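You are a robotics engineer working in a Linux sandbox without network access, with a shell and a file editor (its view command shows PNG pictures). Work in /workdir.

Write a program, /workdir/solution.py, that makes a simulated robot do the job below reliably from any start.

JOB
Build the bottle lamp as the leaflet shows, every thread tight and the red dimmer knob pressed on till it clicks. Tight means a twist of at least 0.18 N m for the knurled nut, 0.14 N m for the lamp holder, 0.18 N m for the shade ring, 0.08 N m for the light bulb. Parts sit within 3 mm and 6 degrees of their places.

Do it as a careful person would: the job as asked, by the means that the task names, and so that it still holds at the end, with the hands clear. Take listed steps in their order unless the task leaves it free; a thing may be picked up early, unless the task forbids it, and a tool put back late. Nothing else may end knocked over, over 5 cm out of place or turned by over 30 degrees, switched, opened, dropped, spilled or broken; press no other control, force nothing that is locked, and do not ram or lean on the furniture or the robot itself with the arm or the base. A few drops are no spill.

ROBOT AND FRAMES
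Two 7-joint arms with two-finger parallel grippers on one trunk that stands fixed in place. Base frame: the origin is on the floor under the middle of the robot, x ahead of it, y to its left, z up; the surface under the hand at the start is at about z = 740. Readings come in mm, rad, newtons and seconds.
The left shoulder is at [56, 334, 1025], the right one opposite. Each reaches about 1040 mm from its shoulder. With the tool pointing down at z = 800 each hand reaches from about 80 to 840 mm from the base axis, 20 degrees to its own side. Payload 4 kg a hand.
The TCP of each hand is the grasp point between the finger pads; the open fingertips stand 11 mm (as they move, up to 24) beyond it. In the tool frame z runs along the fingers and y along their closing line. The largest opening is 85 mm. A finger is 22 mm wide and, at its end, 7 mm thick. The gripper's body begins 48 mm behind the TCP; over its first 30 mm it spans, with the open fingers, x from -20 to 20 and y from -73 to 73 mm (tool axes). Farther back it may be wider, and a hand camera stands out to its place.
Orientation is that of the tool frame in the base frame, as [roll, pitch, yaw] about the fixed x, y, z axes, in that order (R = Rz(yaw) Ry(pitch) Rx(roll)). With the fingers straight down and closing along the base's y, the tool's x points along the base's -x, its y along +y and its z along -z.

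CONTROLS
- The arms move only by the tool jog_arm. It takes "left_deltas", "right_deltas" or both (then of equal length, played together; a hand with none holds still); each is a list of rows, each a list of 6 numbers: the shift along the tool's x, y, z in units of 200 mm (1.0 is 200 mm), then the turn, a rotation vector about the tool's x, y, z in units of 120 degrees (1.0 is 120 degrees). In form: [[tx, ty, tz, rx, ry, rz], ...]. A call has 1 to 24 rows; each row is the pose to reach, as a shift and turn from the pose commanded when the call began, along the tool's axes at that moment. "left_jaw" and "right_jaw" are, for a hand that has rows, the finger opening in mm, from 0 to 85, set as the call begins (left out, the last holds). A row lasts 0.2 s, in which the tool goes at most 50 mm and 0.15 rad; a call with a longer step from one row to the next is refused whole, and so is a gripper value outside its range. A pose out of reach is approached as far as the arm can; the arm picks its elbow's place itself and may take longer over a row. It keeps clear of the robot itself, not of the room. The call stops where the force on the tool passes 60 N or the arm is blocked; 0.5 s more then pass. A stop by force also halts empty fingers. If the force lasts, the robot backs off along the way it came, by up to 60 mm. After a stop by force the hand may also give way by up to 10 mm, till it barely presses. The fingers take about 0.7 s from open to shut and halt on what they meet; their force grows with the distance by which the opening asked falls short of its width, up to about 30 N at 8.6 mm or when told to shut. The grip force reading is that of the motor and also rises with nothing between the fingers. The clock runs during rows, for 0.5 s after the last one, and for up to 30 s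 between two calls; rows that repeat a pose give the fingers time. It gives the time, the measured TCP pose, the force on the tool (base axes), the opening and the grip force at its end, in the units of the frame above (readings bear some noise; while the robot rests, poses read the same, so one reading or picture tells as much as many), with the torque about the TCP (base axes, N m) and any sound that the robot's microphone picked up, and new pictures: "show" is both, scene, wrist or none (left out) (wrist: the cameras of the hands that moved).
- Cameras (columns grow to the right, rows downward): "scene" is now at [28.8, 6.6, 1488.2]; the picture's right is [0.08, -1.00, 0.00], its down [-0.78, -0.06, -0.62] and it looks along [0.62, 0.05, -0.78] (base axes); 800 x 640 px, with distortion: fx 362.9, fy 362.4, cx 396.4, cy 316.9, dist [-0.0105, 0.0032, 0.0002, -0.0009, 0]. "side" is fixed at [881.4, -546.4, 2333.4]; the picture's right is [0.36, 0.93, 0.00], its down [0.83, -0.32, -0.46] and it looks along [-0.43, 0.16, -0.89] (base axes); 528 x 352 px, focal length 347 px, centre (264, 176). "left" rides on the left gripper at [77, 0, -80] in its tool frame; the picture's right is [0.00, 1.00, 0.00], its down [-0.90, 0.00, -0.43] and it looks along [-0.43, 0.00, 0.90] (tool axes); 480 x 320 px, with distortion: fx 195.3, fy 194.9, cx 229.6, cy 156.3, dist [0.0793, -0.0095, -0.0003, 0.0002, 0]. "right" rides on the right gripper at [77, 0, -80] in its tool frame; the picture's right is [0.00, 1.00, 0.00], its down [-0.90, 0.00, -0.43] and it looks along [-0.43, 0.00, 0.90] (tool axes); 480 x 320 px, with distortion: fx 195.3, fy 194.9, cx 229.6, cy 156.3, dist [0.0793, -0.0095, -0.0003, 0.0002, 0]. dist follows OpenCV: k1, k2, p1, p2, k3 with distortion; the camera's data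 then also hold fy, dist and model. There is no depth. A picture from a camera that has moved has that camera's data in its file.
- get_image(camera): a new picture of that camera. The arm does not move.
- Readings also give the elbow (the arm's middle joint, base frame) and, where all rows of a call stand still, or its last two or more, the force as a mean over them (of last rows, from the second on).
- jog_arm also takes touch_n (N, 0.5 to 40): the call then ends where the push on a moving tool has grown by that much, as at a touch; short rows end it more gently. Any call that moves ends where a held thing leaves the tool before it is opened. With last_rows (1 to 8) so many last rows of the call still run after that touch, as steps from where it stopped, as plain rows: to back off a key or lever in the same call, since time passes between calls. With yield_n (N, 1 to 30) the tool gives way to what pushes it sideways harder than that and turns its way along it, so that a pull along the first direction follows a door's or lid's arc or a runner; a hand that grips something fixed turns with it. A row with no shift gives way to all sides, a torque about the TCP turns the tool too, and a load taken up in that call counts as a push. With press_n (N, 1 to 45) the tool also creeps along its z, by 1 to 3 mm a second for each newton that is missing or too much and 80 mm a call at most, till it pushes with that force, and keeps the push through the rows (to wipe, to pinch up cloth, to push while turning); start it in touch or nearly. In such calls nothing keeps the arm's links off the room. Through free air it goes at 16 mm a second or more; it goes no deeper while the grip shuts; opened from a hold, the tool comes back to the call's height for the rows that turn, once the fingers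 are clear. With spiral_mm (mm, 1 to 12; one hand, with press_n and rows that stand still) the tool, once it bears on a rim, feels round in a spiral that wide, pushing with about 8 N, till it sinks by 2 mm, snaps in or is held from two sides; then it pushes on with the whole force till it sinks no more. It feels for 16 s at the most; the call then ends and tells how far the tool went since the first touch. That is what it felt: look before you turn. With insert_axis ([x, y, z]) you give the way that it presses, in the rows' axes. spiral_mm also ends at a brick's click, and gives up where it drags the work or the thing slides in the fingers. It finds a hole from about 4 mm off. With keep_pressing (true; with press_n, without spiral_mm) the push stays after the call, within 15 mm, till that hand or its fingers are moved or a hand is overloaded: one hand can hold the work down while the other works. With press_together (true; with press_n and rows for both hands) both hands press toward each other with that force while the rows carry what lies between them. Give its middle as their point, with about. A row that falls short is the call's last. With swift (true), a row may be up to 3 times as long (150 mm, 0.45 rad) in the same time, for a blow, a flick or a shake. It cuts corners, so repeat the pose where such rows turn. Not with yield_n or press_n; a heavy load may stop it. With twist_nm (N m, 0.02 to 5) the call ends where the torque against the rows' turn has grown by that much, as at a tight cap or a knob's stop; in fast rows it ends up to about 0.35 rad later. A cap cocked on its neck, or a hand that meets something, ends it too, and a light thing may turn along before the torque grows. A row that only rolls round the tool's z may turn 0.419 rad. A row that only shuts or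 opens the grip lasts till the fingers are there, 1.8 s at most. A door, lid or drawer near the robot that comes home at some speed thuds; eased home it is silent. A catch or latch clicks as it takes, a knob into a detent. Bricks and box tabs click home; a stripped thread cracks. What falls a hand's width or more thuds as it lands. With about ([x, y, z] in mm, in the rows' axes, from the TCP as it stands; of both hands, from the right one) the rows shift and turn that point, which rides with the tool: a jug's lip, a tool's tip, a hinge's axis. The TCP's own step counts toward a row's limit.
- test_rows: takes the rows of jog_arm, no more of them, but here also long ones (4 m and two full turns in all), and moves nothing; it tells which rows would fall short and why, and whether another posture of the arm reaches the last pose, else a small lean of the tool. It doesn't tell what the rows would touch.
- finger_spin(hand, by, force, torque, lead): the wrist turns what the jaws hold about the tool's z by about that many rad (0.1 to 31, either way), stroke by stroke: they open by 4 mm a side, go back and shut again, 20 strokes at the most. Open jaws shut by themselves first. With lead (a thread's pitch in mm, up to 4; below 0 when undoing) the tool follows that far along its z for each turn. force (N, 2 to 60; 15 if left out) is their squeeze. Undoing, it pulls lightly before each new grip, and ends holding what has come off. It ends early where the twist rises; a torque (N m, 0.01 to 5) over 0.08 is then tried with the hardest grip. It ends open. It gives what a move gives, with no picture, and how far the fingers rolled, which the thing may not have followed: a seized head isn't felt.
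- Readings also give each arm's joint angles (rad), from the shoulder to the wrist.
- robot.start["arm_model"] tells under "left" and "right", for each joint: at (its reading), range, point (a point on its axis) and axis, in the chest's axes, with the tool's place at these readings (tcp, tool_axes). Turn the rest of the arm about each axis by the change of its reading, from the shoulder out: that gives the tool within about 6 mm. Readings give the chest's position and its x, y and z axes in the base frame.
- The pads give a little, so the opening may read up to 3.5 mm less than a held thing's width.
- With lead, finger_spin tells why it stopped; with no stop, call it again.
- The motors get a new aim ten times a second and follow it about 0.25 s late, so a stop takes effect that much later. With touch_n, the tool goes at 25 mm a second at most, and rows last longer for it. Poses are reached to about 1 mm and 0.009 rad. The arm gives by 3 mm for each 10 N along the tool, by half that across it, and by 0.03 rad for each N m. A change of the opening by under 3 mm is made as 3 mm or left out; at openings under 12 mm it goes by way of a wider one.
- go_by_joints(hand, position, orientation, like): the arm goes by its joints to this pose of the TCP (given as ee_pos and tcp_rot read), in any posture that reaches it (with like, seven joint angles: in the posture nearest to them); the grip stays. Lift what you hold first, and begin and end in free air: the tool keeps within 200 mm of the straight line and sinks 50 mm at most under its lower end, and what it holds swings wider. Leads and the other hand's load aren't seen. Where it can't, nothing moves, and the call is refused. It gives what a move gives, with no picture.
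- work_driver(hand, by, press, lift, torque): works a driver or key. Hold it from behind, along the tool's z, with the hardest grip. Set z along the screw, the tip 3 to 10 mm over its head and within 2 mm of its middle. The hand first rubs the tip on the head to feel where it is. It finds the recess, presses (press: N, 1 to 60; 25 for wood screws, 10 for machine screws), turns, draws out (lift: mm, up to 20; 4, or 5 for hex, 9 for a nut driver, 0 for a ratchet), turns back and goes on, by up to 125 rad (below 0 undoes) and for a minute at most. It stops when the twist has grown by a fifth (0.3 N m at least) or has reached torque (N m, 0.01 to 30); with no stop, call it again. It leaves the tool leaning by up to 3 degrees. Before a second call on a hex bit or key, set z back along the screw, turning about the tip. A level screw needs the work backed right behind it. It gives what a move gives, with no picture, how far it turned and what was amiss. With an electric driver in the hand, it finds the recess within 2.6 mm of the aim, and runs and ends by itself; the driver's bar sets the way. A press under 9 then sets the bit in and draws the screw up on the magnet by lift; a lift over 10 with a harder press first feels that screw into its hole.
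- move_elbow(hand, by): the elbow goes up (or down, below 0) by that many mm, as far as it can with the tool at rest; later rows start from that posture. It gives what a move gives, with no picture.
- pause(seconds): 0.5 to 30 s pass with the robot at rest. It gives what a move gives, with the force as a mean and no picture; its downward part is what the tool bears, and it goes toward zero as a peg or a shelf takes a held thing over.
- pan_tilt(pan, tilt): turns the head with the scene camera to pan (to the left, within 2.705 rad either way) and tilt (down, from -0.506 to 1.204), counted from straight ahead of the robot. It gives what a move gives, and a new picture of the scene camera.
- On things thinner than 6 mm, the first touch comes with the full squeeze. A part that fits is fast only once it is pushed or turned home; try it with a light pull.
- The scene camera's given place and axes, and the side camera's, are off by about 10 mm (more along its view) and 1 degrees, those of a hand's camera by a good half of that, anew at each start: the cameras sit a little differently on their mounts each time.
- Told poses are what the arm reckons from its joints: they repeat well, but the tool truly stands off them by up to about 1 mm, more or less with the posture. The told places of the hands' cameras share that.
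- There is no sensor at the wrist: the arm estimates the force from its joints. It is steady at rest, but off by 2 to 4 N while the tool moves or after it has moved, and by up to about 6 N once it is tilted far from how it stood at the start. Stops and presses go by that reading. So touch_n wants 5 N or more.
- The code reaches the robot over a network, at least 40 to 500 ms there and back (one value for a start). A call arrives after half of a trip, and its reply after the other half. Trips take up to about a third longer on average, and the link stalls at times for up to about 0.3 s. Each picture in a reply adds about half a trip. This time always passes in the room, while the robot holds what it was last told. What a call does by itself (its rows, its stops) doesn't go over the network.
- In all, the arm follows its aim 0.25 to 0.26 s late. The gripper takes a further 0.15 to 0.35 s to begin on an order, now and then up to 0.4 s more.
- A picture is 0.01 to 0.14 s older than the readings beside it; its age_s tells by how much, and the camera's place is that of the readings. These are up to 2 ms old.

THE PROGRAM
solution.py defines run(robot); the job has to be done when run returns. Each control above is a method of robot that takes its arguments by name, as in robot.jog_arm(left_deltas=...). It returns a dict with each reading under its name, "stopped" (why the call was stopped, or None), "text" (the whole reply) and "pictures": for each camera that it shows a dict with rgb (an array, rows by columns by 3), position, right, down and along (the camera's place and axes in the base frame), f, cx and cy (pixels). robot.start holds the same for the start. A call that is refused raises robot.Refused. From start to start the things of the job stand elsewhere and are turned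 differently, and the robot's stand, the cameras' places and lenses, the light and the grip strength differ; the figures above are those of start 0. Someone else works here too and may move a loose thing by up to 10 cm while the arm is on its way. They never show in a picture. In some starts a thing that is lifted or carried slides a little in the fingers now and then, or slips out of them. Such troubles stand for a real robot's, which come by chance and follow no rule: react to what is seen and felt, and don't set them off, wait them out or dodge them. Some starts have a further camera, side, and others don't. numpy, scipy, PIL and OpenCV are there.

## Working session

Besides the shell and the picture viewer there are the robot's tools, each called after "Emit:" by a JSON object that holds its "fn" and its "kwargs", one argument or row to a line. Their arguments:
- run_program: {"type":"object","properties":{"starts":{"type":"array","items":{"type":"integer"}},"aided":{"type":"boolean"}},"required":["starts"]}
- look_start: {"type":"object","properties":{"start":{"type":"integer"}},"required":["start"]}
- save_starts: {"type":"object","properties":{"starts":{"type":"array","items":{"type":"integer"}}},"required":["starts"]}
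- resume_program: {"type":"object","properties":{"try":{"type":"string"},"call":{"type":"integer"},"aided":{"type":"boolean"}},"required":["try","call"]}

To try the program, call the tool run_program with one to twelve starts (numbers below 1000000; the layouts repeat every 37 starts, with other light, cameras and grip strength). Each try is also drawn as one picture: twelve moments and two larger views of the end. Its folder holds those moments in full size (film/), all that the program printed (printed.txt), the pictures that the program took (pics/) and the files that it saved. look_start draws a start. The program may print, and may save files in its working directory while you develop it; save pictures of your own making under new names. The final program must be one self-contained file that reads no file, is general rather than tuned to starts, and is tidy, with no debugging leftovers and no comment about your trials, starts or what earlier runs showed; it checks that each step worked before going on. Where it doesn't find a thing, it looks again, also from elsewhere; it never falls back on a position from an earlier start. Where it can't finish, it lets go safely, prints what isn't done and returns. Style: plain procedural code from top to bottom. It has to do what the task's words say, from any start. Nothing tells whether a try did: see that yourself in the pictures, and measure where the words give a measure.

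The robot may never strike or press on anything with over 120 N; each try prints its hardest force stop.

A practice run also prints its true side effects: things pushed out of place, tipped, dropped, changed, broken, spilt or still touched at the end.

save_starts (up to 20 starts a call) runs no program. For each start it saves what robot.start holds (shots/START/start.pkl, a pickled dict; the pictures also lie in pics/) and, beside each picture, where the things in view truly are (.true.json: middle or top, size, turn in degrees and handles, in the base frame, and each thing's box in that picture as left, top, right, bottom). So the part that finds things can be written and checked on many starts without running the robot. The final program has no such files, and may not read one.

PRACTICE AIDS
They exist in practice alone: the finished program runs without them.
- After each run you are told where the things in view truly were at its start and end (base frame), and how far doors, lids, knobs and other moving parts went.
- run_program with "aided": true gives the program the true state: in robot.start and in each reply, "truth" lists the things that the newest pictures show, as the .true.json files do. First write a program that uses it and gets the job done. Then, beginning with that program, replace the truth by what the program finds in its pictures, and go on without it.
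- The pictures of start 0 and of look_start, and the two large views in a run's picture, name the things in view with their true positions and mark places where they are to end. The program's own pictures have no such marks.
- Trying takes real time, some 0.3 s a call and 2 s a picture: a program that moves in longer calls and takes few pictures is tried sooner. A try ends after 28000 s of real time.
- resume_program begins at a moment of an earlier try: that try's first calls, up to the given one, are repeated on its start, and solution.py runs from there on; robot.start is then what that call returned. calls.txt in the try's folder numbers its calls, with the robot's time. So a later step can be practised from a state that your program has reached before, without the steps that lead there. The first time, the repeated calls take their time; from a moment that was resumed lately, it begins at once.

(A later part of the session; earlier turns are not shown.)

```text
                ~~~~~^^^^^^^^^^^^^^^^^^^^^^^^^^^^^^^^^^^^^^^^^^^^^^^^^^^^^^^
TypeError: print() got an unexpected keyword argument 'file'

During handling of the above exception, another exception occurred:

Traceback (most recent call last):
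  File "solution.py", line 2247, in run
    except Exception:print(traceback.format_exc()[-1500:]);say(traceback.format_exc())
                     ~~~~~^^^^^^^^^^^^^^^^^^^^^^^^^^^^^^^^
  File "solution.py", line 2241, in print
    if e is not None:say('FAILED',*a,[f.name for f in traceback.extract_tb(e.__traceback__) if f.name not in('w','s','persist')])
                     ~~~^^^^^^^^^^^^^^^^^^^^^^^^^^^^^^^^^^^^^^^^^^^^^^^^^^^^^^^^^^^^^^^^^^^^^^^^^^^^^^^^^^^^^^^^^^^^^^^^^^^^^^^^^
  File "solution.py", line 2169, in say
    def say(*a):print('%6.0f'%STATE['reply']['time'],*a,file=DET,flush=True)
                ~~~~~^^^^^^^^^^^^^^^^^^^^^^^^^^^^^^^^^^^^^^^^^^^^^^^^^^^^^^^
TypeError: print() got an unexpected keyword argument 'file'

During handling of the above exception, another exception occurred:

Traceback (most recent call last):
  File "solution.py", line 2249, in run
    print('robot time %.0f, cpu %.0f'%(STATE['reply']['time'],time.process_time()));pickle.dump(LOG,open('log.pkl','wb'))
    ~~~~~^^^^^^^^^^^^^^^^^^^^^^^^^^^^^^^^^^^^^^^^^^^^^^^^^^^^^^^^^^^^^^^^^^^^^^^^^^
  File "solution.py", line 2241, in print
    if e is not None:say('FAILED',*a,[f.name for f in traceback.extract_tb(e.__traceback__) if f.name not in('w','s','persist')])
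                     ~~~^^^^^^^^^^^^^^^^^^^^^^^^^^^^^^^^^^^^^^^^^^^^^^^^^^^^^^^^^^^^^^^^^^^^^^^^^^^^^^^^^^^^^^^^^^^^^^^^^^^^^^^^^
  File "solution.py", line 2169, in say
    def say(*a):print('%6.0f'%STATE['reply']['time'],*a,file=DET,flush=True)
                ~~~~~^^^^^^^^^^^^^^^^^^^^^^^^^^^^^^^^^^^^^^^^^^^^^^^^^^^^^^^
TypeError: print() got an unexpected keyword argument 'file'

start 6: the program crashed; ended at 0 s after 0 calls; force stops 0; side effects: none; picture: runs/019_start6/film.png
truly, at the start (base frame, mm): lamp foot middle [557.0, 86.0, 863.0], turned -76.0 degrees; brass foot cup middle [610.0, 242.0, 755.0], turned 76.0 degrees; drilled bottle middle [714.0, 389.0, 809.0], turned 64.0 degrees; twine collar middle [473.0, 380.0, 756.0], turned 146.0 degrees; brass neck cap middle [587.0, 322.0, 755.0], turned 18.0 degrees; yellow wooden bead middle [484.0, 236.0, 760.0], turned -17.0 degrees; white spacer middle [638.0, 434.0, 754.0], turned 79.0 degrees; green wooden bead middle [719.0, 213.0, 758.0], turned -33.0 degrees; shade carrier middle [485.0, -296.0, 755.0], turned 112.0 degrees; lamp shade middle [771.0, -265.0, 807.0], turned -141.0 degrees; knurled nut middle [530.0, 433.0, 754.0], turned -129.0 degrees; lamp holder middle [479.0, -126.0, 768.0], turned -97.0 degrees; shade ring middle [801.0, -49.0, 752.0], turned -109.0 degrees; light bulb middle [714.0, 0.0, 765.0], turned 105.0 degrees; dimmer knob middle [582.0, -35.0, 757.0], turned -174.0 degrees; lamp project board middle [622.0, 72.0, 752.0], turned -90.0 degrees
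truly, at the end (base frame, mm): lamp foot middle [557.0, 86.0, 863.0], turned -76.0 degrees; brass foot cup middle [610.0, 242.0, 755.0], turned 76.0 degrees; drilled bottle middle [714.0, 389.0, 809.0], turned 64.0 degrees; twine collar middle [473.0, 380.0, 756.0], turned 146.0 degrees; brass neck cap middle [587.0, 322.0, 755.0], turned 18.0 degrees; yellow wooden bead middle [484.0, 236.0, 760.0], turned -17.0 degrees; white spacer middle [638.0, 434.0, 754.0], turned 79.0 degrees; green wooden bead middle [719.0, 213.0, 758.0], turned -33.0 degrees; shade carrier middle [485.0, -296.0, 755.0], turned 112.0 degrees; lamp shade middle [771.0, -265.0, 807.0], turned -141.0 degrees; knurled nut middle [530.0, 433.0, 754.0], turned -129.0 degrees; lamp holder middle [479.0, -126.0, 768.0], turned -97.0 degrees; shade ring middle [801.0, -49.0, 752.0], turned -109.0 degrees; light bulb middle [714.0, 0.0, 765.0], turned 105.0 degrees; dimmer knob middle [582.0, -35.0, 757.0], turned -174.0 degrees; lamp project board middle [622.0, 72.0, 752.0], turned -90.0 degrees
^
  File "solution.py", line 2158, in run
    while steps and persist(*steps[0]):
                    ~~~~~~~^^^^^^^^^^^
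  File "solution.py", line 2236, in persist
    STATE['step']=name;say('STEP',name);return _persist(step,name)
                       ~~~^^^^^^^^^^^^^
  File "solution.py", line 2169, in say
    def say(*a):print('%6.0f'%STATE['reply']['time'],*a,file=DET,flush=True)
                ~~~~~^^^^^^^^^^^^^^^^^^^^^^^^^^^^^^^^^^^^^^^^^^^^^^^^^^^^^^^
TypeError: print() got an unexpected keyword argument 'file'

During handling of the above exception, another exception occurred:

Traceback (most recent call last):
  File "solution.py", line 2247, in run
    except Exception:print(traceback.format_exc()[-1500:]);say(traceback.format_exc())
                     ~~~~~^^^^^^^^^^^^^^^^^^^^^^^^^^^^^^^^
  File "solution.py", line 2241, in print
    if e is not None:say('FAILED',*a,[f.name for f in traceback.extract_tb(e.__traceback__) if f.name not in('w','s','persist')])
                     ~~~^^^^^^^^^^^^^^^^^^^^^^^^^^^^^^^^^^^^^^^^^^^^^^^^^^^^^^^^^^^^^^^^^^^^^^^^^^^^^^^^^^^^^^^^^^^^^^^^^^^^^^^^^
  File "solution.py", line 2169, in say
    def say(*a):print('%6.0f'%STATE['reply']['time'],*a,file=DET,flush=True)
                ~~~~~^^^^^^^^^^^^^^^^^^^^^^^^^^^^^^^^^^^^^^^^^^^^^^^^^^^^^^^
TypeError: print() got an unexpected keyword argument 'file'

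During handling of the above exception, another exception occurred:

Traceback (most recent call last):
  File "solution.py", line 2249, in run
    print('robot time %.0f, cpu %.0f'%(STATE['reply']['time'],time.process_time()));pickle.dump(LOG,open('log.pkl','wb'))
    ~~~~~^^^^^^^^^^^^^^^^^^^^^^^^^^^^^^^^^^^^^^^^^^^^^^^^^^^^^^^^^^^^^^^^^^^^^^^^^^
  File "solution.py", line 2241, in print
    if e is not None:say('FAILED',*a,[f.name for f in traceback.extract_tb(e.__traceback__) if f.name not in('w','s','persist')])
                     ~~~^^^^^^^^^^^^^^^^^^^^^^^^^^^^^^^^^^^^^^^^^^^^^^^^^^^^^^^^^^^^^^^^^^^^^^^^^^^^^^^^^^^^^^^^^^^^^^^^^^^^^^^^^
  File "solution.py", line 2169, in say
    def say(*a):print('%6.0f'%STATE['reply']['time'],*a,file=DET,flush=True)
                ~~~~~^^^^^^^^^^^^^^^^^^^^^^^^^^^^^^^^^^^^^^^^^^^^^^^^^^^^^^^
TypeError: print() got an unexpected keyword argument 'file'

start 7: the program crashed; ended at 0 s after 0 calls; force stops 0; side effects: none; picture: runs/019_start7/film.png
truly, at the start (base frame, mm): lamp foot middle [497.0, 75.0, 863.0], turned -122.0 degrees; brass foot cup middle [559.0, 351.0, 755.0], turned -91.0 degrees; drilled bottle middle [662.0, 309.0, 809.0], turned 46.0 degrees; twine collar middle [660.0, 434.0, 756.0], turned 87.0 degrees; brass neck cap middle [472.0, 349.0, 755.0], turned -58.0 degrees; yellow wooden bead middle [547.0, 440.0, 760.0], turned 79.0 degrees; white spacer middle [529.0, 213.0, 754.0], turned 3.0 degrees; green wooden bead middle [451.0, 209.0, 758.0], turned 157.0 degrees; shade carrier middle [486.0, -282.0, 755.0], turned 126.0 degrees; lamp shade middle [699.0, -279.0, 807.0], turned 45.0 degrees; knurled nut middle [410.0, 333.0, 754.0], turned -12.0 degrees; lamp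 holder middle [443.0, -87.0, 768.0], turned 8.0 degrees; shade ring middle [747.0, -135.0, 754.0], turned 129.0 degrees; light bulb middle [542.0, -76.0, 783.0], turned -89.0 degrees; dimmer knob middle [603.0, -53.0, 757.0], turned 91.0 degrees; lamp project board middle [569.0, 75.0, 752.0], turned -89.0 degrees
truly, at the end (base frame, mm): lamp foot middle [497.0, 75.0, 863.0], turned -122.0 degrees; brass foot cup middle [559.0, 351.0, 755.0], turned -91.0 degrees; drilled bottle middle [662.0, 309.0, 809.0], turned 46.0 degrees; twine collar middle [660.0, 434.0, 756.0], turned 87.0 degrees; brass neck cap middle [472.0, 349.0, 755.0], turned -58.0 degrees; yellow wooden bead middle [547.0, 440.0, 760.0], turned 79.0 degrees; white spacer middle [529.0, 213.0, 754.0], turned 3.0 degrees; green wooden bead middle [451.0, 209.0, 758.0], turned 157.0 degrees; shade carrier middle [486.0, -282.0, 755.0], turned 126.0 degrees; lamp shade middle [699.0, -279.0, 807.0], turned 45.0 degrees; knurled nut middle [410.0, 333.0, 754.0], turned -12.0 degrees; lamp holder middle [443.0, -87.0, 768.0], turned 8.0 degrees; shade ring middle [747.0, -135.0, 754.0], turned 129.0 degrees; light bulb middle [542.0, -76.0, 783.0], turned -89.0 degrees; dimmer knob middle [603.0, -53.0, 757.0], turned 91.0 degrees; lamp project board middle [569.0, 75.0, 752.0], turned -89.0 degrees
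^
  File "solution.py", line 2158, in run
    while steps and persist(*steps[0]):
                    ~~~~~~~^^^^^^^^^^^
  File "solution.py", line 2236, in persist
    STATE['step']=name;say('STEP',name);return _persist(step,name)
                       ~~~^^^^^^^^^^^^^
  File "solution.py", line 2169, in say
    def say(*a):print('%6.0f'%STATE['reply']['time'],*a,file=DET,flush=True)
                ~~~~~^^^^^^^^^^^^^^^^^^^^^^^^^^^^^^^^^^^^^^^^^^^^^^^^^^^^^^^
TypeError: print() got an unexpected keyword argument 'file'

During handling of the above exception, another exception occurred:

Traceback (most recent call last):
  File "solution.py", line 2247, in run
    except Exception:print(traceback.format_exc()[-1500:]);say(traceback.format_exc())
                     ~~~~~^^^^^^^^^^^^^^^^^^^^^^^^^^^^^^^^
  File "solution.py", line 2241, in print
    if e is not None:say('FAILED',*a,[f.name for f in traceback.extract_tb(e.__traceback__) if f.name not in('w','s','persist')])
                     ~~~^^^^^^^^^^^^^^^^^^^^^^^^^^^^^^^^^^^^^^^^^^^^^^^^^^^^^^^^^^^^^^^^^^^^^^^^^^^^^^^^^^^^^^^^^^^^^^^^^^^^^^^^^
  File "solution.py", line 2169, in say
    def say(*a):print('%6.0f'%STATE['reply']['time'],*a,file=DET,flush=True)
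                ~~~~~^^^^^^^^^^^^^^^^^^^^^^^^^^^^^^^^^^^^^^^^^^^^^^^^^^^^^^^
TypeError: print() got an unexpected keyword argument 'file'

During handling of the above exception, another exception occurred:

Traceback (most recent call last):
  File "solution.py", line 2249, in run
    print('robot time %.0f, cpu %.0f'%(STATE['reply']['time'],time.process_time()));pickle.dump(LOG,open('log.pkl','wb'))
    ~~~~~^^^^^^^^^^^^^^^^^^^^^^^^^^^^^^^^^^^^^^^^^^^^^^^^^^^^^^^^^^^^^^^^^^^^^^^^^^
  File "solution.py", line 2241, in print
    if e is not None:say('FAILED',*a,[f.name for f in traceback.extract_tb(e.__traceback__) if f.name not in('w','s','persist')])
                     ~~~^^^^^^^^^^^^^^^^^^^^^^^^^^^^^^^^^^^^^^^^^^^^^^^^^^^^^^^^^^^^^^^^^^^^^^^^^^^^^^^^^^^^^^^^^^^^^^^^^^^^^^^^^
  File "solution.py", line 2169, in say
    def say(*a):print('%6.0f'%STATE['reply']['time'],*a,file=DET,flush=True)
                ~~~~~^^^^^^^^^^^^^^^^^^^^^^^^^^^^^^^^^^^^^^^^^^^^^^^^^^^^^^^
TypeError: print() got an unexpected keyword argument 'file'

start 8: the program crashed; ended at 0 s after 0 calls; force stops 0; side effects: none; picture: runs/019_start8/film.png
truly, at the start (base frame, mm): lamp foot middle [562.0, -13.0, 863.0], turned -83.0 degrees; brass foot cup middle [402.0, 315.0, 755.0], turned 151.0 degrees; drilled bottle middle [579.0, 317.0, 809.0], turned -44.0 degrees; twine collar middle [620.0, 236.0, 756.0], turned 95.0 degrees; brass neck cap middle [459.0, 164.0, 755.0], turned -42.0 degrees; yellow wooden bead middle [476.0, 316.0, 760.0], turned -108.0 degrees; white spacer middle [458.0, 103.0, 754.0], turned -95.0 degrees; green wooden bead middle [511.0, 143.0, 758.0], turned -176.0 degrees; shade carrier middle [417.0, -384.0, 755.0], turned -177.0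 degrees; lamp shade middle [641.0, -407.0, 807.0], turned -123.0 degrees; knurled nut middle [404.0, 120.0, 754.0], turned 67.0 degrees; lamp holder middle [409.0, -110.0, 768.0], turned 38.0 degrees; shade ring middle [403.0, -192.0, 755.0], turned -152.0 degrees; light bulb middle [676.0, -38.0, 765.0], turned 107.0 degrees; dimmer knob middle [643.0, -263.0, 757.0], turned -128.0 degrees; lamp project board middle [522.0, -78.0, 752.0], turned -90.0 degrees
truly, at the end (base frame, mm): lamp foot middle [562.0, -13.0, 863.0], turned -83.0 degrees; brass foot cup middle [402.0, 315.0, 755.0], turned 151.0 degrees; drilled bottle middle [579.0, 317.0, 809.0], turned -44.0 degrees; twine collar middle [620.0, 236.0, 756.0], turned 95.0 degrees; brass neck cap middle [459.0, 164.0, 755.0], turned -42.0 degrees; yellow wooden bead middle [476.0, 316.0, 760.0], turned -108.0 degrees; white spacer middle [458.0, 103.0, 754.0], turned -95.0 degrees; green wooden bead middle [511.0, 143.0, 758.0], turned -176.0 degrees; shade carrier middle [417.0, -384.0, 755.0], turned -177.0 degrees; lamp shade middle [641.0, -407.0, 807.0], turned -123.0 degrees; knurled nut middle [404.0, 120.0, 754.0], turned 67.0 degrees; lamp holder middle [409.0, -110.0, 768.0], turned 38.0 degrees; shade ring middle [403.0, -192.0, 755.0], turned -152.0 degrees; light bulb middle [676.0, -38.0, 765.0], turned 107.0 degrees; dimmer knob middle [643.0, -263.0, 757.0], turned -128.0 degrees; lamp project board middle [522.0, -78.0, 752.0], turned -90.0 degrees
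^
  File "solution.py", line 2158, in run
    while steps and persist(*steps[0]):
                    ~~~~~~~^^^^^^^^^^^
  File "solution.py", line 2236, in persist
    STATE['step']=name;say('STEP',name);return _persist(step,name)
                       ~~~^^^^^^^^^^^^^
  File "solution.py", line 2169, in say
    def say(*a):print('%6.0f'%STATE['reply']['time'],*a,file=DET,flush=True)
                ~~~~~^^^^^^^^^^^^^^^^^^^^^^^^^^^^^^^^^^^^^^^^^^^^^^^^^^^^^^^
TypeError: print() got an unexpected keyword argument 'file'

During handling of the above exception, another exception occurred:

Traceback (most recent call last):
  File "solution.py", line 2247, in run
    except Exception:print(traceback.format_exc()[-1500:]);say(traceback.format_exc())
                     ~~~~~^^^^^^^^^^^^^^^^^^^^^^^^^^^^^^^^
  File "solution.py", line 2241, in print
    if e is not None:say('FAILED',*a,[f.name for f in traceback.extract_tb(e.__traceback__) if f.name not in('w','s','persist')])
                     ~~~^^^^^^^^^^^^^^^^^^^^^^^^^^^^^^^^^^^^^^^^^^^^^^^^^^^^^^^^^^^^^^^^^^^^^^^^^^^^^^^^^^^^^^^^^^^^^^^^^^^^^^^^^
  File "solution.py", line 2169, in say
    def say(*a):print('%6.0f'%STATE['reply']['time'],*a,file=DET,flush=True)
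                ~~~~~^^^^^^^^^^^^^^^^^^^^^^^^^^^^^^^^^^^^^^^^^^^^^^^^^^^^^^^
TypeError: print() got an unexpected keyword argument 'file'

During handling of the above exception, another exception occurred:

Traceback (most recent call last):
  File "solution.py", line 2249, in run
    print('robot time %.0f, cpu %.0f'%(STATE['reply']['time'],time.process_time()));pickle.dump(LOG,open('log.pkl','wb'))
    ~~~~~^^^^^^^^^^^^^^^^^^^^^^^^^^^^^^^^^^^^^^^^^^^^^^^^^^^^^^^^^^^^^^^^^^^^^^^^^^
  File "solution.py", line 2241, in print
    if e is not None:say('FAILED',*a,[f.name for f in traceback.extract_tb(e.__traceback__) if f.name not in('w','s','persist')])
                     ~~~^^^^^^^^^^^^^^^^^^^^^^^^^^^^^^^^^^^^^^^^^^^^^^^^^^^^^^^^^^^^^^^^^^^^^^^^^^^^^^^^^^^^^^^^^^^^^^^^^^^^^^^^^
  File "solution.py", line 2169, in say
    def say(*a):print('%6.0f'%STATE['reply']['time'],*a,file=DET,flush=True)
                ~~~~~^^^^^^^^^^^^^^^^^^^^^^^^^^^^^^^^^^^^^^^^^^^^^^^^^^^^^^^
TypeError: print() got an unexpected keyword argument 'file'

start 10: the program crashed; ended at 0 s after 0 calls; force stops 0; side effects: none; picture: runs/019_start10/film.png
truly, at the start (base frame, mm): lamp foot middle [442.0, -28.0, 863.0], turned -90.0 degrees; brass foot cup middle [376.0, 383.0, 755.0], turned -137.0 degrees; drilled bottle middle [390.0, 116.0, 809.0], turned -12.0 degrees; twine collar middle [509.0, 160.0, 756.0], turned -19.0 degrees; brass neck cap middle [463.0, 247.0, 755.0], turned -178.0 degrees; yellow wooden bead middle [257.0, 248.0, 760.0], turned -56.0 degrees; white spacer middle [278.0, 185.0, 754.0], turned -66.0 degrees; green wooden bead middle [259.0, 122.0, 758.0], turned 107.0 degrees; shade carrier middle [288.0, -409.0, 755.0], turned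 -90.0 degrees; lamp shade middle [464.0, -361.0, 807.0], turned 107.0 degrees; knurled nut middle [398.0, 288.0, 754.0], turned -94.0 degrees; lamp holder middle [314.0, -93.0, 768.0], turned -71.0 degrees; shade ring middle [598.0, -85.0, 753.0], turned 157.0 degrees; light bulb middle [451.0, -168.0, 765.0], turned 118.0 degrees; dimmer knob middle [394.0, -143.0, 757.0], turned -179.0 degrees; lamp leaflet middle [785.0, 188.0, 873.0], turned -85.0 degrees
truly, at the end (base frame, mm): lamp foot middle [442.0, -28.0, 863.0], turned -90.0 degrees; brass foot cup middle [376.0, 383.0, 755.0], turned -137.0 degrees; drilled bottle middle [390.0, 116.0, 809.0], turned -12.0 degrees; twine collar middle [509.0, 160.0, 756.0], turned -19.0 degrees; brass neck cap middle [463.0, 247.0, 755.0], turned -178.0 degrees; yellow wooden bead middle [257.0, 248.0, 760.0], turned -56.0 degrees; white spacer middle [278.0, 185.0, 754.0], turned -66.0 degrees; green wooden bead middle [259.0, 122.0, 758.0], turned 107.0 degrees; shade carrier middle [288.0, -409.0, 755.0], turned -90.0 degrees; lamp shade middle [464.0, -361.0, 807.0], turned 107.0 degrees; knurled nut middle [398.0, 288.0, 754.0], turned -94.0 degrees; lamp holder middle [314.0, -93.0, 768.0], turned -71.0 degrees; shade ring middle [598.0, -85.0, 753.0], turned 157.0 degrees; light bulb middle [451.0, -168.0, 765.0], turned 118.0 degrees; dimmer knob middle [394.0, -143.0, 757.0], turned -179.0 degrees; lamp leaflet middle [785.0, 188.0, 873.0], turned -85.0 degrees
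^
  File "solution.py", line 2158, in run
    while steps and persist(*steps[0]):
                    ~~~~~~~^^^^^^^^^^^
  File "solution.py", line 2236, in persist
    STATE['step']=name;say('STEP',name);return _persist(step,name)
                       ~~~^^^^^^^^^^^^^
  File "solution.py", line 2169, in say
    def say(*a):print('%6.0f'%STATE['reply']['time'],*a,file=DET,flush=True)
                ~~~~~^^^^^^^^^^^^^^^^^^^^^^^^^^^^^^^^^^^^^^^^^^^^^^^^^^^^^^^
TypeError: print() got an unexpected keyword argument 'file'

During handling of the above exception, another exception occurred:

Traceback (most recent call last):
  File "solution.py", line 2247, in run
    except Exception:print(traceback.format_exc()[-1500:]);say(traceback.format_exc())
                     ~~~~~^^^^^^^^^^^^^^^^^^^^^^^^^^^^^^^^
  File "solution.py", line 2241, in print
    if e is not None:say('FAILED',*a,[f.name for f in traceback.extract_tb(e.__traceback__) if f.name not in('w','s','persist')])
                     ~~~^^^^^^^^^^^^^^^^^^^^^^^^^^^^^^^^^^^^^^^^^^^^^^^^^^^^^^^^^^^^^^^^^^^^^^^^^^^^^^^^^^^^^^^^^^^^^^^^^^^^^^^^^
  File "solution.py", line 2169, in say
    def say(*a):print('%6.0f'%STATE['reply']['time'],*a,file=DET,flush=True)
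                ~~~~~^^^^^^^^^^^^^^^^^^^^^^^^^^^^^^^^^^^^^^^^^^^^^^^^^^^^^^^
TypeError: print() got an unexpected keyword argument 'file'

During handling of the above exception, another exception occurred:

Traceback (most recent call last):
  File "solution.py", line 2249, in run
    print('robot time %.0f, cpu %.0f'%(STATE['reply']['time'],time.process_time()));pickle.dump(LOG,open('log.pkl','wb'))
    ~~~~~^^^^^^^^^^^^^^^^^^^^^^^^^^^^^^^^^^^^^^^^^^^^^^^^^^^^^^^^^^^^^^^^^^^^^^^^^^
  File "solution.py", line 2241, in print
    if e is not None:say('FAILED',*a,[f.name for f in traceback.extract_tb(e.__traceback__) if f.name not in('w','s','persist')])
                     ~~~^^^^^^^^^^^^^^^^^^^^^^^^^^^^^^^^^^^^^^^^^^^^^^^^^^^^^^^^^^^^^^^^^^^^^^^^^^^^^^^^^^^^^^^^^^^^^^^^^^^^^^^^^
  File "solution.py", line 2169, in say
    def say(*a):print('%6.0f'%STATE['reply']['time'],*a,file=DET,flush=True)
                ~~~~~^^^^^^^^^^^^^^^^^^^^^^^^^^^^^^^^^^^^^^^^^^^^^^^^^^^^^^^
TypeError: print() got an unexpected keyword argument 'file'

start 15: the program crashed; ended at 0 s after 0 calls; force stops 0; side effects: none; picture: runs/019_start15/film.png
truly, at the start (base frame, mm): lamp foot middle [599.0, 136.0, 863.0], turned -30.0 degrees; brass foot cup middle [558.0, 530.0, 755.0], turned -114.0 degrees; drilled bottle middle [722.0, 484.0, 809.0], turned 168.0 degrees; twine collar middle [711.0, 289.0, 756.0], turned 30.0 degrees; brass neck cap middle [663.0, 348.0, 755.0], turned 104.0 degrees; yellow wooden bead middle [483.0, 379.0, 760.0], turned -72.0 degrees; white spacer middle [531.0, 437.0, 754.0], turned 123.0 degrees; green wooden bead middle [597.0, 460.0, 758.0], turned -45.0 degrees; shade carrier middle [535.0, -271.0, 755.0], turned -73.0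 degrees; lamp shade middle [721.0, -292.0, 807.0], turned -167.0 degrees; knurled nut middle [658.0, 487.0, 754.0], turned 77.0 degrees; lamp holder middle [494.0, -94.0, 768.0], turned 132.0 degrees; shade ring middle [732.0, -114.0, 755.0], turned -1.0 degrees; light bulb middle [797.0, -64.0, 763.0], turned 49.0 degrees; dimmer knob middle [562.0, -4.0, 757.0], turned -161.0 degrees; lamp project board middle [622.0, 122.0, 752.0], turned -90.0 degrees
truly, at the end (base frame, mm): lamp foot middle [599.0, 136.0, 863.0], turned -30.0 degrees; brass foot cup middle [558.0, 530.0, 755.0], turned -114.0 degrees; drilled bottle middle [722.0, 484.0, 809.0], turned 168.0 degrees; twine collar middle [711.0, 289.0, 756.0], turned 30.0 degrees; brass neck cap middle [663.0, 348.0, 755.0], turned 104.0 degrees; yellow wooden bead middle [483.0, 379.0, 760.0], turned -72.0 degrees; white spacer middle [531.0, 437.0, 754.0], turned 123.0 degrees; green wooden bead middle [597.0, 460.0, 758.0], turned -45.0 degrees; shade carrier middle [535.0, -271.0, 755.0], turned -73.0 degrees; lamp shade middle [721.0, -292.0, 807.0], turned -167.0 degrees; knurled nut middle [658.0, 487.0, 754.0], turned 77.0 degrees; lamp holder middle [494.0, -94.0, 768.0], turned 132.0 degrees; shade ring middle [732.0, -114.0, 755.0], turned -1.0 degrees; light bulb middle [797.0, -64.0, 763.0], turned 49.0 degrees; dimmer knob middle [562.0, -4.0, 757.0], turned -161.0 degrees; lamp project board middle [622.0, 122.0, 752.0], turned -90.0 degrees
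^
  File "solution.py", line 2158, in run
    while steps and persist(*steps[0]):
                    ~~~~~~~^^^^^^^^^^^
  File "solution.py", line 2236, in persist
    STATE['step']=name;say('STEP',name);return _persist(step,name)
                       ~~~^^^^^^^^^^^^^
  File "solution.py", line 2169, in say
    def say(*a):print('%6.0f'%STATE['reply']['time'],*a,file=DET,flush=True)
                ~~~~~^^^^^^^^^^^^^^^^^^^^^^^^^^^^^^^^^^^^^^^^^^^^^^^^^^^^^^^
TypeError: print() got an unexpected keyword argument 'file'

During handling of the above exception, another exception occurred:

Traceback (most recent call last):
  File "solution.py", line 2247, in run
    except Exception:print(traceback.format_exc()[-1500:]);say(traceback.format_exc())
                     ~~~~~^^^^^^^^^^^^^^^^^^^^^^^^^^^^^^^^
  File "solution.py", line 2241, in print
    if e is not None:say('FAILED',*a,[f.name for f in traceback.extract_tb(e.__traceback__) if f.name not in('w','s','persist')])
                     ~~~^^^^^^^^^^^^^^^^^^^^^^^^^^^^^^^^^^^^^^^^^^^^^^^^^^^^^^^^^^^^^^^^^^^^^^^^^^^^^^^^^^^^^^^^^^^^^^^^^^^^^^^^^
  File "solution.py", line 2169, in say
    def say(*a):print('%6.0f'%STATE['reply']['time'],*a,file=DET,flush=True)
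                ~~~~~^^^^^^^^^^^^^^^^^^^^^^^^^^^^^^^^^^^^^^^^^^^^^^^^^^^^^^^
TypeError: print() got an unexpected keyword argument 'file'

During handling of the above exception, another exception occurred:

Traceback (most recent call last):
  File "solution.py", line 2249, in run
    print('robot time %.0f, cpu %.0f'%(STATE['reply']['time'],time.process_time()));pickle.dump(LOG,open('log.pkl','wb'))
    ~~~~~^^^^^^^^^^^^^^^^^^^^^^^^^^^^^^^^^^^^^^^^^^^^^^^^^^^^^^^^^^^^^^^^^^^^^^^^^^
  File "solution.py", line 2241, in print
    if e is not None:say('FAILED',*a,[f.name for f in traceback.extract_tb(e.__traceback__) if f.name not in('w','s','persist')])
                     ~~~^^^^^^^^^^^^^^^^^^^^^^^^^^^^^^^^^^^^^^^^^^^^^^^^^^^^^^^^^^^^^^^^^^^^^^^^^^^^^^^^^^^^^^^^^^^^^^^^^^^^^^^^^
  File "solution.py", line 2169, in say
    def say(*a):print('%6.0f'%STATE['reply']['time'],*a,file=DET,flush=True)
                ~~~~~^^^^^^^^^^^^^^^^^^^^^^^^^^^^^^^^^^^^^^^^^^^^^^^^^^^^^^^
TypeError: print() got an unexpected keyword argument 'file'

start 17: the program crashed; ended at 0 s after 0 calls; force stops 0; side effects: none; picture: runs/019_start17/film.png
truly, at the start (base frame, mm): lamp foot middle [458.0, -33.0, 863.0], turned -69.0 degrees; brass foot cup middle [602.0, 148.0, 755.0], turned -116.0 degrees; drilled bottle middle [602.0, 306.0, 809.0], turned 104.0 degrees; twine collar middle [364.0, 187.0, 756.0], turned 63.0 degrees; brass neck cap middle [567.0, 229.0, 755.0], turned -83.0 degrees; yellow wooden bead middle [461.0, 376.0, 760.0], turned 159.0 degrees; white spacer middle [471.0, 146.0, 754.0], turned 45.0 degrees; green wooden bead middle [409.0, 131.0, 758.0], turned 83.0 degrees; shade carrier middle [387.0, -331.0, 755.0], turned -106.0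 degrees; lamp shade middle [602.0, -381.0, 807.0], turned -94.0 degrees; knurled nut middle [394.0, 360.0, 754.0], turned 170.0 degrees; lamp holder middle [411.0, -168.0, 775.0], turned -89.0 degrees; shade ring middle [355.0, -181.0, 755.0], turned 86.0 degrees; light bulb middle [687.0, -58.0, 763.0], turned 15.0 degrees; dimmer knob middle [620.0, -95.0, 757.0], turned -93.0 degrees; lamp project board middle [519.0, -17.0, 752.0], turned -89.0 degrees
truly, at the end (base frame, mm): lamp foot middle [458.0, -33.0, 863.0], turned -69.0 degrees; brass foot cup middle [602.0, 148.0, 755.0], turned -116.0 degrees; drilled bottle middle [602.0, 306.0, 809.0], turned 104.0 degrees; twine collar middle [364.0, 187.0, 756.0], turned 63.0 degrees; brass neck cap middle [567.0, 229.0, 755.0], turned -83.0 degrees; yellow wooden bead middle [461.0, 376.0, 760.0], turned 159.0 degrees; white spacer middle [471.0, 146.0, 754.0], turned 45.0 degrees; green wooden bead middle [409.0, 131.0, 758.0], turned 83.0 degrees; shade carrier middle [387.0, -331.0, 755.0], turned -106.0 degrees; lamp shade middle [602.0, -381.0, 807.0], turned -94.0 degrees; knurled nut middle [394.0, 360.0, 754.0], turned 170.0 degrees; lamp holder middle [411.0, -168.0, 775.0], turned -89.0 degrees; shade ring middle [355.0, -181.0, 755.0], turned 86.0 degrees; light bulb middle [687.0, -58.0, 763.0], turned 15.0 degrees; dimmer knob middle [620.0, -95.0, 757.0], turned -93.0 degrees; lamp project board middle [519.0, -17.0, 752.0], turned -89.0 degrees
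^
  File "solution.py", line 2158, in run
    while steps and persist(*steps[0]):
                    ~~~~~~~^^^^^^^^^^^
  File "solution.py", line 2236, in persist
    STATE['step']=name;say('STEP',name);return _persist(step,name)
                       ~~~^^^^^^^^^^^^^
  File "solution.py", line 2169, in say
    def say(*a):print('%6.0f'%STATE['reply']['time'],*a,file=DET,flush=True)
                ~~~~~^^^^^^^^^^^^^^^^^^^^^^^^^^^^^^^^^^^^^^^^^^^^^^^^^^^^^^^
TypeError: print() got an unexpected keyword argument 'file'

During handling of the above exception, another exception occurred:

Traceback (most recent call last):
  File "solution.py", line 2247, in run
    except Exception:print(traceback.format_exc()[-1500:]);say(traceback.format_exc())
                     ~~~~~^^^^^^^^^^^^^^^^^^^^^^^^^^^^^^^^
  File "solution.py", line 2241, in print
    if e is not None:say('FAILED',*a,[f.name for f in traceback.extract_tb(e.__traceback__) if f.name not in('w','s','persist')])
                     ~~~^^^^^^^^^^^^^^^^^^^^^^^^^^^^^^^^^^^^^^^^^^^^^^^^^^^^^^^^^^^^^^^^^^^^^^^^^^^^^^^^^^^^^^^^^^^^^^^^^^^^^^^^^
  File "solution.py", line 2169, in say
    def say(*a):print('%6.0f'%STATE['reply']['time'],*a,file=DET,flush=True)
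                ~~~~~^^^^^^^^^^^^^^^^^^^^^^^^^^^^^^^^^^^^^^^^^^^^^^^^^^^^^^^
TypeError: print() got an unexpected keyword argument 'file'

During handling of the above exception, another exception occurred:

Traceback (most recent call last):
  File "solution.py", line 2249, in run
    print('robot time %.0f, cpu %.0f'%(STATE['reply']['time'],time.process_time()));pickle.dump(LOG,open('log.pkl','wb'))
    ~~~~~^^^^^^^^^^^^^^^^^^^^^^^^^^^^^^^^^^^^^^^^^^^^^^^^^^^^^^^^^^^^^^^^^^^^^^^^^^
  File "solution.py", line 2241, in print
    if e is not None:say('FAILED',*a,[f.name for f in traceback.extract_tb(e.__traceback__) if f.name not in('w','s','persist')])
                     ~~~^^^^^^^^^^^^^^^^^^^^^^^^^^^^^^^^^^^^^^^^^^^^^^^^^^^^^^^^^^^^^^^^^^^^^^^^^^^^^^^^^^^^^^^^^^^^^^^^^^^^^^^^^
  File "solution.py", line 2169, in say
    def say(*a):print('%6.0f'%STATE['reply']['time'],*a,file=DET,flush=True)
                ~~~~~^^^^^^^^^^^^^^^^^^^^^^^^^^^^^^^^^^^^^^^^^^^^^^^^^^^^^^^
TypeError: print() got an unexpected keyword argument 'file'

start 22: the program crashed; ended at 0 s after 0 calls; force stops 0; side effects: none; picture: runs/019_start22/film.png
truly, at the start (base frame, mm): lamp foot middle [504.0, 55.0, 863.0], turned 175.0 degrees; brass foot cup middle [619.0, 220.0, 755.0], turned -40.0 degrees; drilled bottle middle [619.0, 461.0, 809.0], turned 11.0 degrees; twine collar middle [527.0, 349.0, 756.0], turned -84.0 degrees; brass neck cap middle [454.0, 401.0, 755.0], turned 7.0 degrees; yellow wooden bead middle [532.0, 447.0, 760.0], turned 45.0 degrees; white spacer middle [341.0, 271.0, 750.0], turned -87.0 degrees; green wooden bead middle [580.0, 376.0, 758.0], turned 25.0 degrees; shade carrier middle [466.0, -286.0, 755.0], turned 37.0 degrees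; lamp shade middle [677.0, -314.0, 805.0], turned -160.0 degrees; knurled nut middle [385.0, 396.0, 754.0], turned -135.0 degrees; lamp holder middle [576.0, -160.0, 768.0], turned -131.0 degrees; shade ring middle [353.0, 140.0, 755.0], turned 68.0 degrees; light bulb middle [653.0, 120.0, 765.0], turned 111.0 degrees; dimmer knob middle [635.0, -20.0, 757.0], turned -154.0 degrees; lamp project board middle [522.0, 72.0, 752.0], turned -90.0 degrees
truly, at the end (base frame, mm): lamp foot middle [504.0, 55.0, 863.0], turned 175.0 degrees; brass foot cup middle [619.0, 220.0, 755.0], turned -40.0 degrees; drilled bottle middle [619.0, 461.0, 809.0], turned 11.0 degrees; twine collar middle [527.0, 349.0, 756.0], turned -84.0 degrees; brass neck cap middle [454.0, 401.0, 755.0], turned 7.0 degrees; yellow wooden bead middle [532.0, 447.0, 760.0], turned 45.0 degrees; white spacer middle [341.0, 271.0, 750.0], turned -87.0 degrees; green wooden bead middle [580.0, 376.0, 758.0], turned 25.0 degrees; shade carrier middle [466.0, -286.0, 755.0], turned 37.0 degrees; lamp shade middle [677.0, -314.0, 805.0], turned -160.0 degrees; knurled nut middle [385.0, 396.0, 754.0], turned -135.0 degrees; lamp holder middle [576.0, -160.0, 768.0], turned -131.0 degrees; shade ring middle [353.0, 140.0, 755.0], turned 68.0 degrees; light bulb middle [653.0, 120.0, 765.0], turned 111.0 degrees; dimmer knob middle [635.0, -20.0, 757.0], turned -154.0 degrees; lamp project board middle [522.0, 72.0, 752.0], turned -90.0 degrees
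^
  File "solution.py", line 2158, in run
    while steps and persist(*steps[0]):
                    ~~~~~~~^^^^^^^^^^^
  File "solution.py", line 2236, in persist
    STATE['step']=name;say('STEP',name);return _persist(step,name)
                       ~~~^^^^^^^^^^^^^
  File "solution.py", line 2169, in say
    def say(*a):print('%6.0f'%STATE['reply']['time'],*a,file=DET,flush=True)
                ~~~~~^^^^^^^^^^^^^^^^^^^^^^^^^^^^^^^^^^^^^^^^^^^^^^^^^^^^^^^
TypeError: print() got an unexpected keyword argument 'file'

During handling of the above exception, another exception occurred:

Traceback (most recent call last):
  File "solution.py", line 2247, in run
    except Exception:print(traceback.format_exc()[-1500:]);say(traceback.format_exc())
                     ~~~~~^^^^^^^^^^^^^^^^^^^^^^^^^^^^^^^^
  File "solution.py", line 2241, in print
    if e is not None:say('FAILED',*a,[f.name for f in traceback.extract_tb(e.__traceback__) if f.name not in('w','s','persist')])
                     ~~~^^^^^^^^^^^^^^^^^^^^^^^^^^^^^^^^^^^^^^^^^^^^^^^^^^^^^^^^^^^^^^^^^^^^^^^^^^^^^^^^^^^^^^^^^^^^^^^^^^^^^^^^^
  File "solution.py", line 2169, in say
    def say(*a):print('%6.0f'%STATE['reply']['time'],*a,file=DET,flush=True)
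                ~~~~~^^^^^^^^^^^^^^^^^^^^^^^^^^^^^^^^^^^^^^^^^^^^^^^^^^^^^^^
TypeError: print() got an unexpected keyword argument 'file'

During handling of the above exception, another exception occurred:

Traceback (most recent call last):
  File "solution.py", line 2249, in run
    print('robot time %.0f, cpu %.0f'%(STATE['reply']['time'],time.process_time()));pickle.dump(LOG,open('log.pkl','wb'))
    ~~~~~^^^^^^^^^^^^^^^^^^^^^^^^^^^^^^^^^^^^^^^^^^^^^^^^^^^^^^^^^^^^^^^^^^^^^^^^^^
  File "solution.py", line 2241, in print
    if e is not None:say('FAILED',*a,[f.name for f in traceback.extract_tb(e.__traceback__) if f.name not in('w','s','persist')])
                     ~~~^^^^^^^^^^^^^^^^^^^^^^^^^^^^^^^^^^^^^^^^^^^^^^^^^^^^^^^^^^^^^^^^^^^^^^^^^^^^^^^^^^^^^^^^^^^^^^^^^^^^^^^^^
  File "solution.py", line 2169, in say
    def say(*a):print('%6.0f'%STATE['reply']['time'],*a,file=DET,flush=True)
                ~~~~~^^^^^^^^^^^^^^^^^^^^^^^^^^^^^^^^^^^^^^^^^^^^^^^^^^^^^^^
TypeError: print() got an unexpected keyword argument 'file'

start 28: the program crashed; ended at 0 s after 0 calls; force stops 0; side effects: none; picture: runs/019_start28/film.png
truly, at the start (base frame, mm): lamp foot middle [598.0, -58.0, 863.0], turned 95.0 degrees; brass foot cup middle [526.0, 85.0, 755.0], turned -90.0 degrees; drilled bottle middle [618.0, 181.0, 809.0], turned 137.0 degrees; twine collar middle [576.0, 321.0, 756.0], turned -33.0 degrees; brass neck cap middle [387.0, 107.0, 755.0], turned 173.0 degrees; yellow wooden bead middle [514.0, 334.0, 760.0], turned 5.0 degrees; white spacer middle [365.0, 255.0, 754.0], turned -1.0 degrees; green wooden bead middle [401.0, 317.0, 758.0], turned 0.0 degrees; shade carrier middle [447.0, -414.0, 755.0], turned -80.0 degrees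; lamp shade middle [604.0, -429.0, 807.0], turned -7.0 degrees; knurled nut middle [611.0, 81.0, 754.0], turned 1.0 degrees; lamp holder middle [340.0, -248.0, 765.0], turned -171.0 degrees; shade ring middle [368.0, -129.0, 755.0], turned 176.0 degrees; light bulb middle [689.0, -248.0, 763.0], turned -21.0 degrees; dimmer knob middle [584.0, -204.0, 757.0], turned 116.0 degrees; lamp project board middle [525.0, -75.0, 752.0], turned -90.0 degrees
truly, at the end (base frame, mm): lamp foot middle [598.0, -58.0, 863.0], turned 95.0 degrees; brass foot cup middle [526.0, 85.0, 755.0], turned -90.0 degrees; drilled bottle middle [618.0, 181.0, 809.0], turned 137.0 degrees; twine collar middle [576.0, 321.0, 756.0], turned -33.0 degrees; brass neck cap middle [387.0, 107.0, 755.0], turned 173.0 degrees; yellow wooden bead middle [514.0, 334.0, 760.0], turned 5.0 degrees; white spacer middle [365.0, 255.0, 754.0], turned -1.0 degrees; green wooden bead middle [401.0, 317.0, 758.0], turned 0.0 degrees; shade carrier middle [447.0, -414.0, 755.0], turned -80.0 degrees; lamp shade middle [604.0, -429.0, 807.0], turned -7.0 degrees; knurled nut middle [611.0, 81.0, 754.0], turned 1.0 degrees; lamp holder middle [340.0, -248.0, 765.0], turned -171.0 degrees; shade ring middle [368.0, -129.0, 755.0], turned 176.0 degrees; light bulb middle [689.0, -248.0, 763.0], turned -21.0 degrees; dimmer knob middle [584.0, -204.0, 757.0], turned 116.0 degrees; lamp project board middle [525.0, -75.0, 752.0], turned -90.0 degrees
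^
  File "solution.py", line 2158, in run
    while steps and persist(*steps[0]):
                    ~~~~~~~^^^^^^^^^^^
  File "solution.py", line 2236, in persist
    STATE['step']=name;say('STEP',name);return _persist(step,name)
                       ~~~^^^^^^^^^^^^^
  File "solution.py", line 2169, in say
    def say(*a):print('%6.0f'%STATE['reply']['time'],*a,file=DET,flush=True)
                ~~~~~^^^^^^^^^^^^^^^^^^^^^^^^^^^^^^^^^^^^^^^^^^^^^^^^^^^^^^^
TypeError: print() got an unexpected keyword argument 'file'

During handling of the above exception, another exception occurred:

Traceback (most recent call last):
  File "solution.py", line 2247, in run
    except Exception:print(traceback.format_exc()[-1500:]);say(traceback.format_exc())
                     ~~~~~^^^^^^^^^^^^^^^^^^^^^^^^^^^^^^^^
  File "solution.py", line 2241, in print
    if e is not None:say('FAILED',*a,[f.name for f in traceback.extract_tb(e.__traceback__) if f.name not in('w','s','persist')])
                     ~~~^^^^^^^^^^^^^^^^^^^^^^^^^^^^^^^^^^^^^^^^^^^^^^^^^^^^^^^^^^^^^^^^^^^^^^^^^^^^^^^^^^^^^^^^^^^^^^^^^^^^^^^^^
  File "solution.py", line 2169, in say
    def say(*a):print('%6.0f'%STATE['reply']['time'],*a,file=DET,flush=True)
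                ~~~~~^^^^^^^^^^^^^^^^^^^^^^^^^^^^^^^^^^^^^^^^^^^^^^^^^^^^^^^
TypeError: print() got an unexpected keyword argument 'file'

During handling of the above exception, another exception occurred:

Traceback (most recent call last):
  File "solution.py", line 2249, in run
    print('robot time %.0f, cpu %.0f'%(STATE['reply']['time'],time.process_time()));pickle.dump(LOG,open('log.pkl','wb'))
    ~~~~~^^^^^^^^^^^^^^^^^^^^^^^^^^^^^^^^^^^^^^^^^^^^^^^^^^^^^^^^^^^^^^^^^^^^^^^^^^
  File "solution.py", line 2241, in print
    if e is not None:say('FAILED',*a,[f.name for f in traceback.extract_tb(e.__traceback__) if f.name not in('w','s','persist')])
                     ~~~^^^^^^^^^^^^^^^^^^^^^^^^^^^^^^^^^^^^^^^^^^^^^^^^^^^^^^^^^^^^^^^^^^^^^^^^^^^^^^^^^^^^^^^^^^^^^^^^^^^^^^^^^
  File "solution.py", line 2169, in say
    def say(*a):print('%6.0f'%STATE['reply']['time'],*a,file=DET,flush=True)
                ~~~~~^^^^^^^^^^^^^^^^^^^^^^^^^^^^^^^^^^^^^^^^^^^^^^^^^^^^^^^
TypeError: print() got an unexpected keyword argument 'file'

start 33: the program crashed; ended at 0 s after 0 calls; force stops 0; side effects: none; picture: runs/019_start33/film.png
truly, at the start (base frame, mm): lamp foot middle [675.0, 85.0, 863.0], turned 156.0 degrees; brass foot cup middle [462.0, 466.0, 755.0], turned 65.0 degrees; drilled bottle middle [663.0, 337.0, 809.0], turned 42.0 degrees; twine collar middle [654.0, 443.0, 756.0], turned -115.0 degrees; brass neck cap middle [564.0, 357.0, 755.0], turned -64.0 degrees; yellow wooden bead middle [515.0, 243.0, 760.0], turned -90.0 degrees; white spacer middle [474.0, 341.0, 754.0], turned -124.0 degrees; green wooden bead middle [430.0, 357.0, 758.0], turned 176.0 degrees; shade carrier middle [512.0, -314.0, 755.0], turned -43.0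 degrees; lamp shade middle [720.0, -324.0, 805.0], turned 80.0 degrees; knurled nut middle [552.0, 441.0, 754.0], turned 176.0 degrees; lamp holder middle [410.0, -167.0, 768.0], turned 63.0 degrees; shade ring middle [397.0, 74.0, 753.0], turned -131.0 degrees; light bulb middle [495.0, -27.0, 765.0], turned 59.0 degrees; dimmer knob middle [698.0, -43.0, 757.0], turned 16.0 degrees; lamp project board middle [572.0, 72.0, 752.0], turned -90.0 degrees
truly, at the end (base frame, mm): lamp foot middle [675.0, 85.0, 863.0], turned 156.0 degrees; brass foot cup middle [462.0, 466.0, 755.0], turned 65.0 degrees; drilled bottle middle [663.0, 337.0, 809.0], turned 42.0 degrees; twine collar middle [654.0, 443.0, 756.0], turned -115.0 degrees; brass neck cap middle [564.0, 357.0, 755.0], turned -64.0 degrees; yellow wooden bead middle [515.0, 243.0, 760.0], turned -90.0 degrees; white spacer middle [474.0, 341.0, 754.0], turned -124.0 degrees; green wooden bead middle [430.0, 357.0, 758.0], turned 176.0 degrees; shade carrier middle [512.0, -314.0, 755.0], turned -43.0 degrees; lamp shade middle [720.0, -324.0, 805.0], turned 80.0 degrees; knurled nut middle [552.0, 441.0, 754.0], turned 176.0 degrees; lamp holder middle [410.0, -167.0, 768.0], turned 63.0 degrees; shade ring middle [397.0, 74.0, 753.0], turned -131.0 degrees; light bulb middle [495.0, -27.0, 765.0], turned 59.0 degrees; dimmer knob middle [698.0, -43.0, 757.0], turned 16.0 degrees; lamp project board middle [572.0, 72.0, 752.0], turned -90.0 degrees
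^
  File "solution.py", line 2158, in run
    while steps and persist(*steps[0]):
                    ~~~~~~~^^^^^^^^^^^
  File "solution.py", line 2236, in persist
    STATE['step']=name;say('STEP',name);return _persist(step,name)
                       ~~~^^^^^^^^^^^^^
  File "solution.py", line 2169, in say
    def say(*a):print('%6.0f'%STATE['reply']['time'],*a,file=DET,flush=True)
                ~~~~~^^^^^^^^^^^^^^^^^^^^^^^^^^^^^^^^^^^^^^^^^^^^^^^^^^^^^^^
TypeError: print() got an unexpected keyword argument 'file'

During handling of the above exception, another exception occurred:

Traceback (most recent call last):
  File "solution.py", line 2247, in run
    except Exception:print(traceback.format_exc()[-1500:]);say(traceback.format_exc())
                     ~~~~~^^^^^^^^^^^^^^^^^^^^^^^^^^^^^^^^
  File "solution.py", line 2241, in print
    if e is not None:say('FAILED',*a,[f.name for f in traceback.extract_tb(e.__traceback__) if f.name not in('w','s','persist')])
                     ~~~^^^^^^^^^^^^^^^^^^^^^^^^^^^^^^^^^^^^^^^^^^^^^^^^^^^^^^^^^^^^^^^^^^^^^^^^^^^^^^^^^^^^^^^^^^^^^^^^^^^^^^^^^
  File "solution.py", line 2169, in say
    def say(*a):print('%6.0f'%STATE['reply']['time'],*a,file=DET,flush=True)
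                ~~~~~^^^^^^^^^^^^^^^^^^^^^^^^^^^^^^^^^^^^^^^^^^^^^^^^^^^^^^^
TypeError: print() got an unexpected keyword argument 'file'

During handling of the above exception, another exception occurred:

Traceback (most recent call last):
  File "solution.py", line 2249, in run
    print('robot time %.0f, cpu %.0f'%(STATE['reply']['time'],time.process_time()));pickle.dump(LOG,open('log.pkl','wb'))
    ~~~~~^^^^^^^^^^^^^^^^^^^^^^^^^^^^^^^^^^^^^^^^^^^^^^^^^^^^^^^^^^^^^^^^^^^^^^^^^^
  File "solution.py", line 2241, in print
    if e is not None:say('FAILED',*a,[f.name for f in traceback.extract_tb(e.__traceback__) if f.name not in('w','s','persist')])
                     ~~~^^^^^^^^^^^^^^^^^^^^^^^^^^^^^^^^^^^^^^^^^^^^^^^^^^^^^^^^^^^^^^^^^^^^^^^^^^^^^^^^^^^^^^^^^^^^^^^^^^^^^^^^^
  File "solution.py", line 2169, in say
    def say(*a):print('%6.0f'%STATE['reply']['time'],*a,file=DET,flush=True)
                ~~~~~^^^^^^^^^^^^^^^^^^^^^^^^^^^^^^^^^^^^^^^^^^^^^^^^^^^^^^^
TypeError: print() got an unexpected keyword argument 'file'
```

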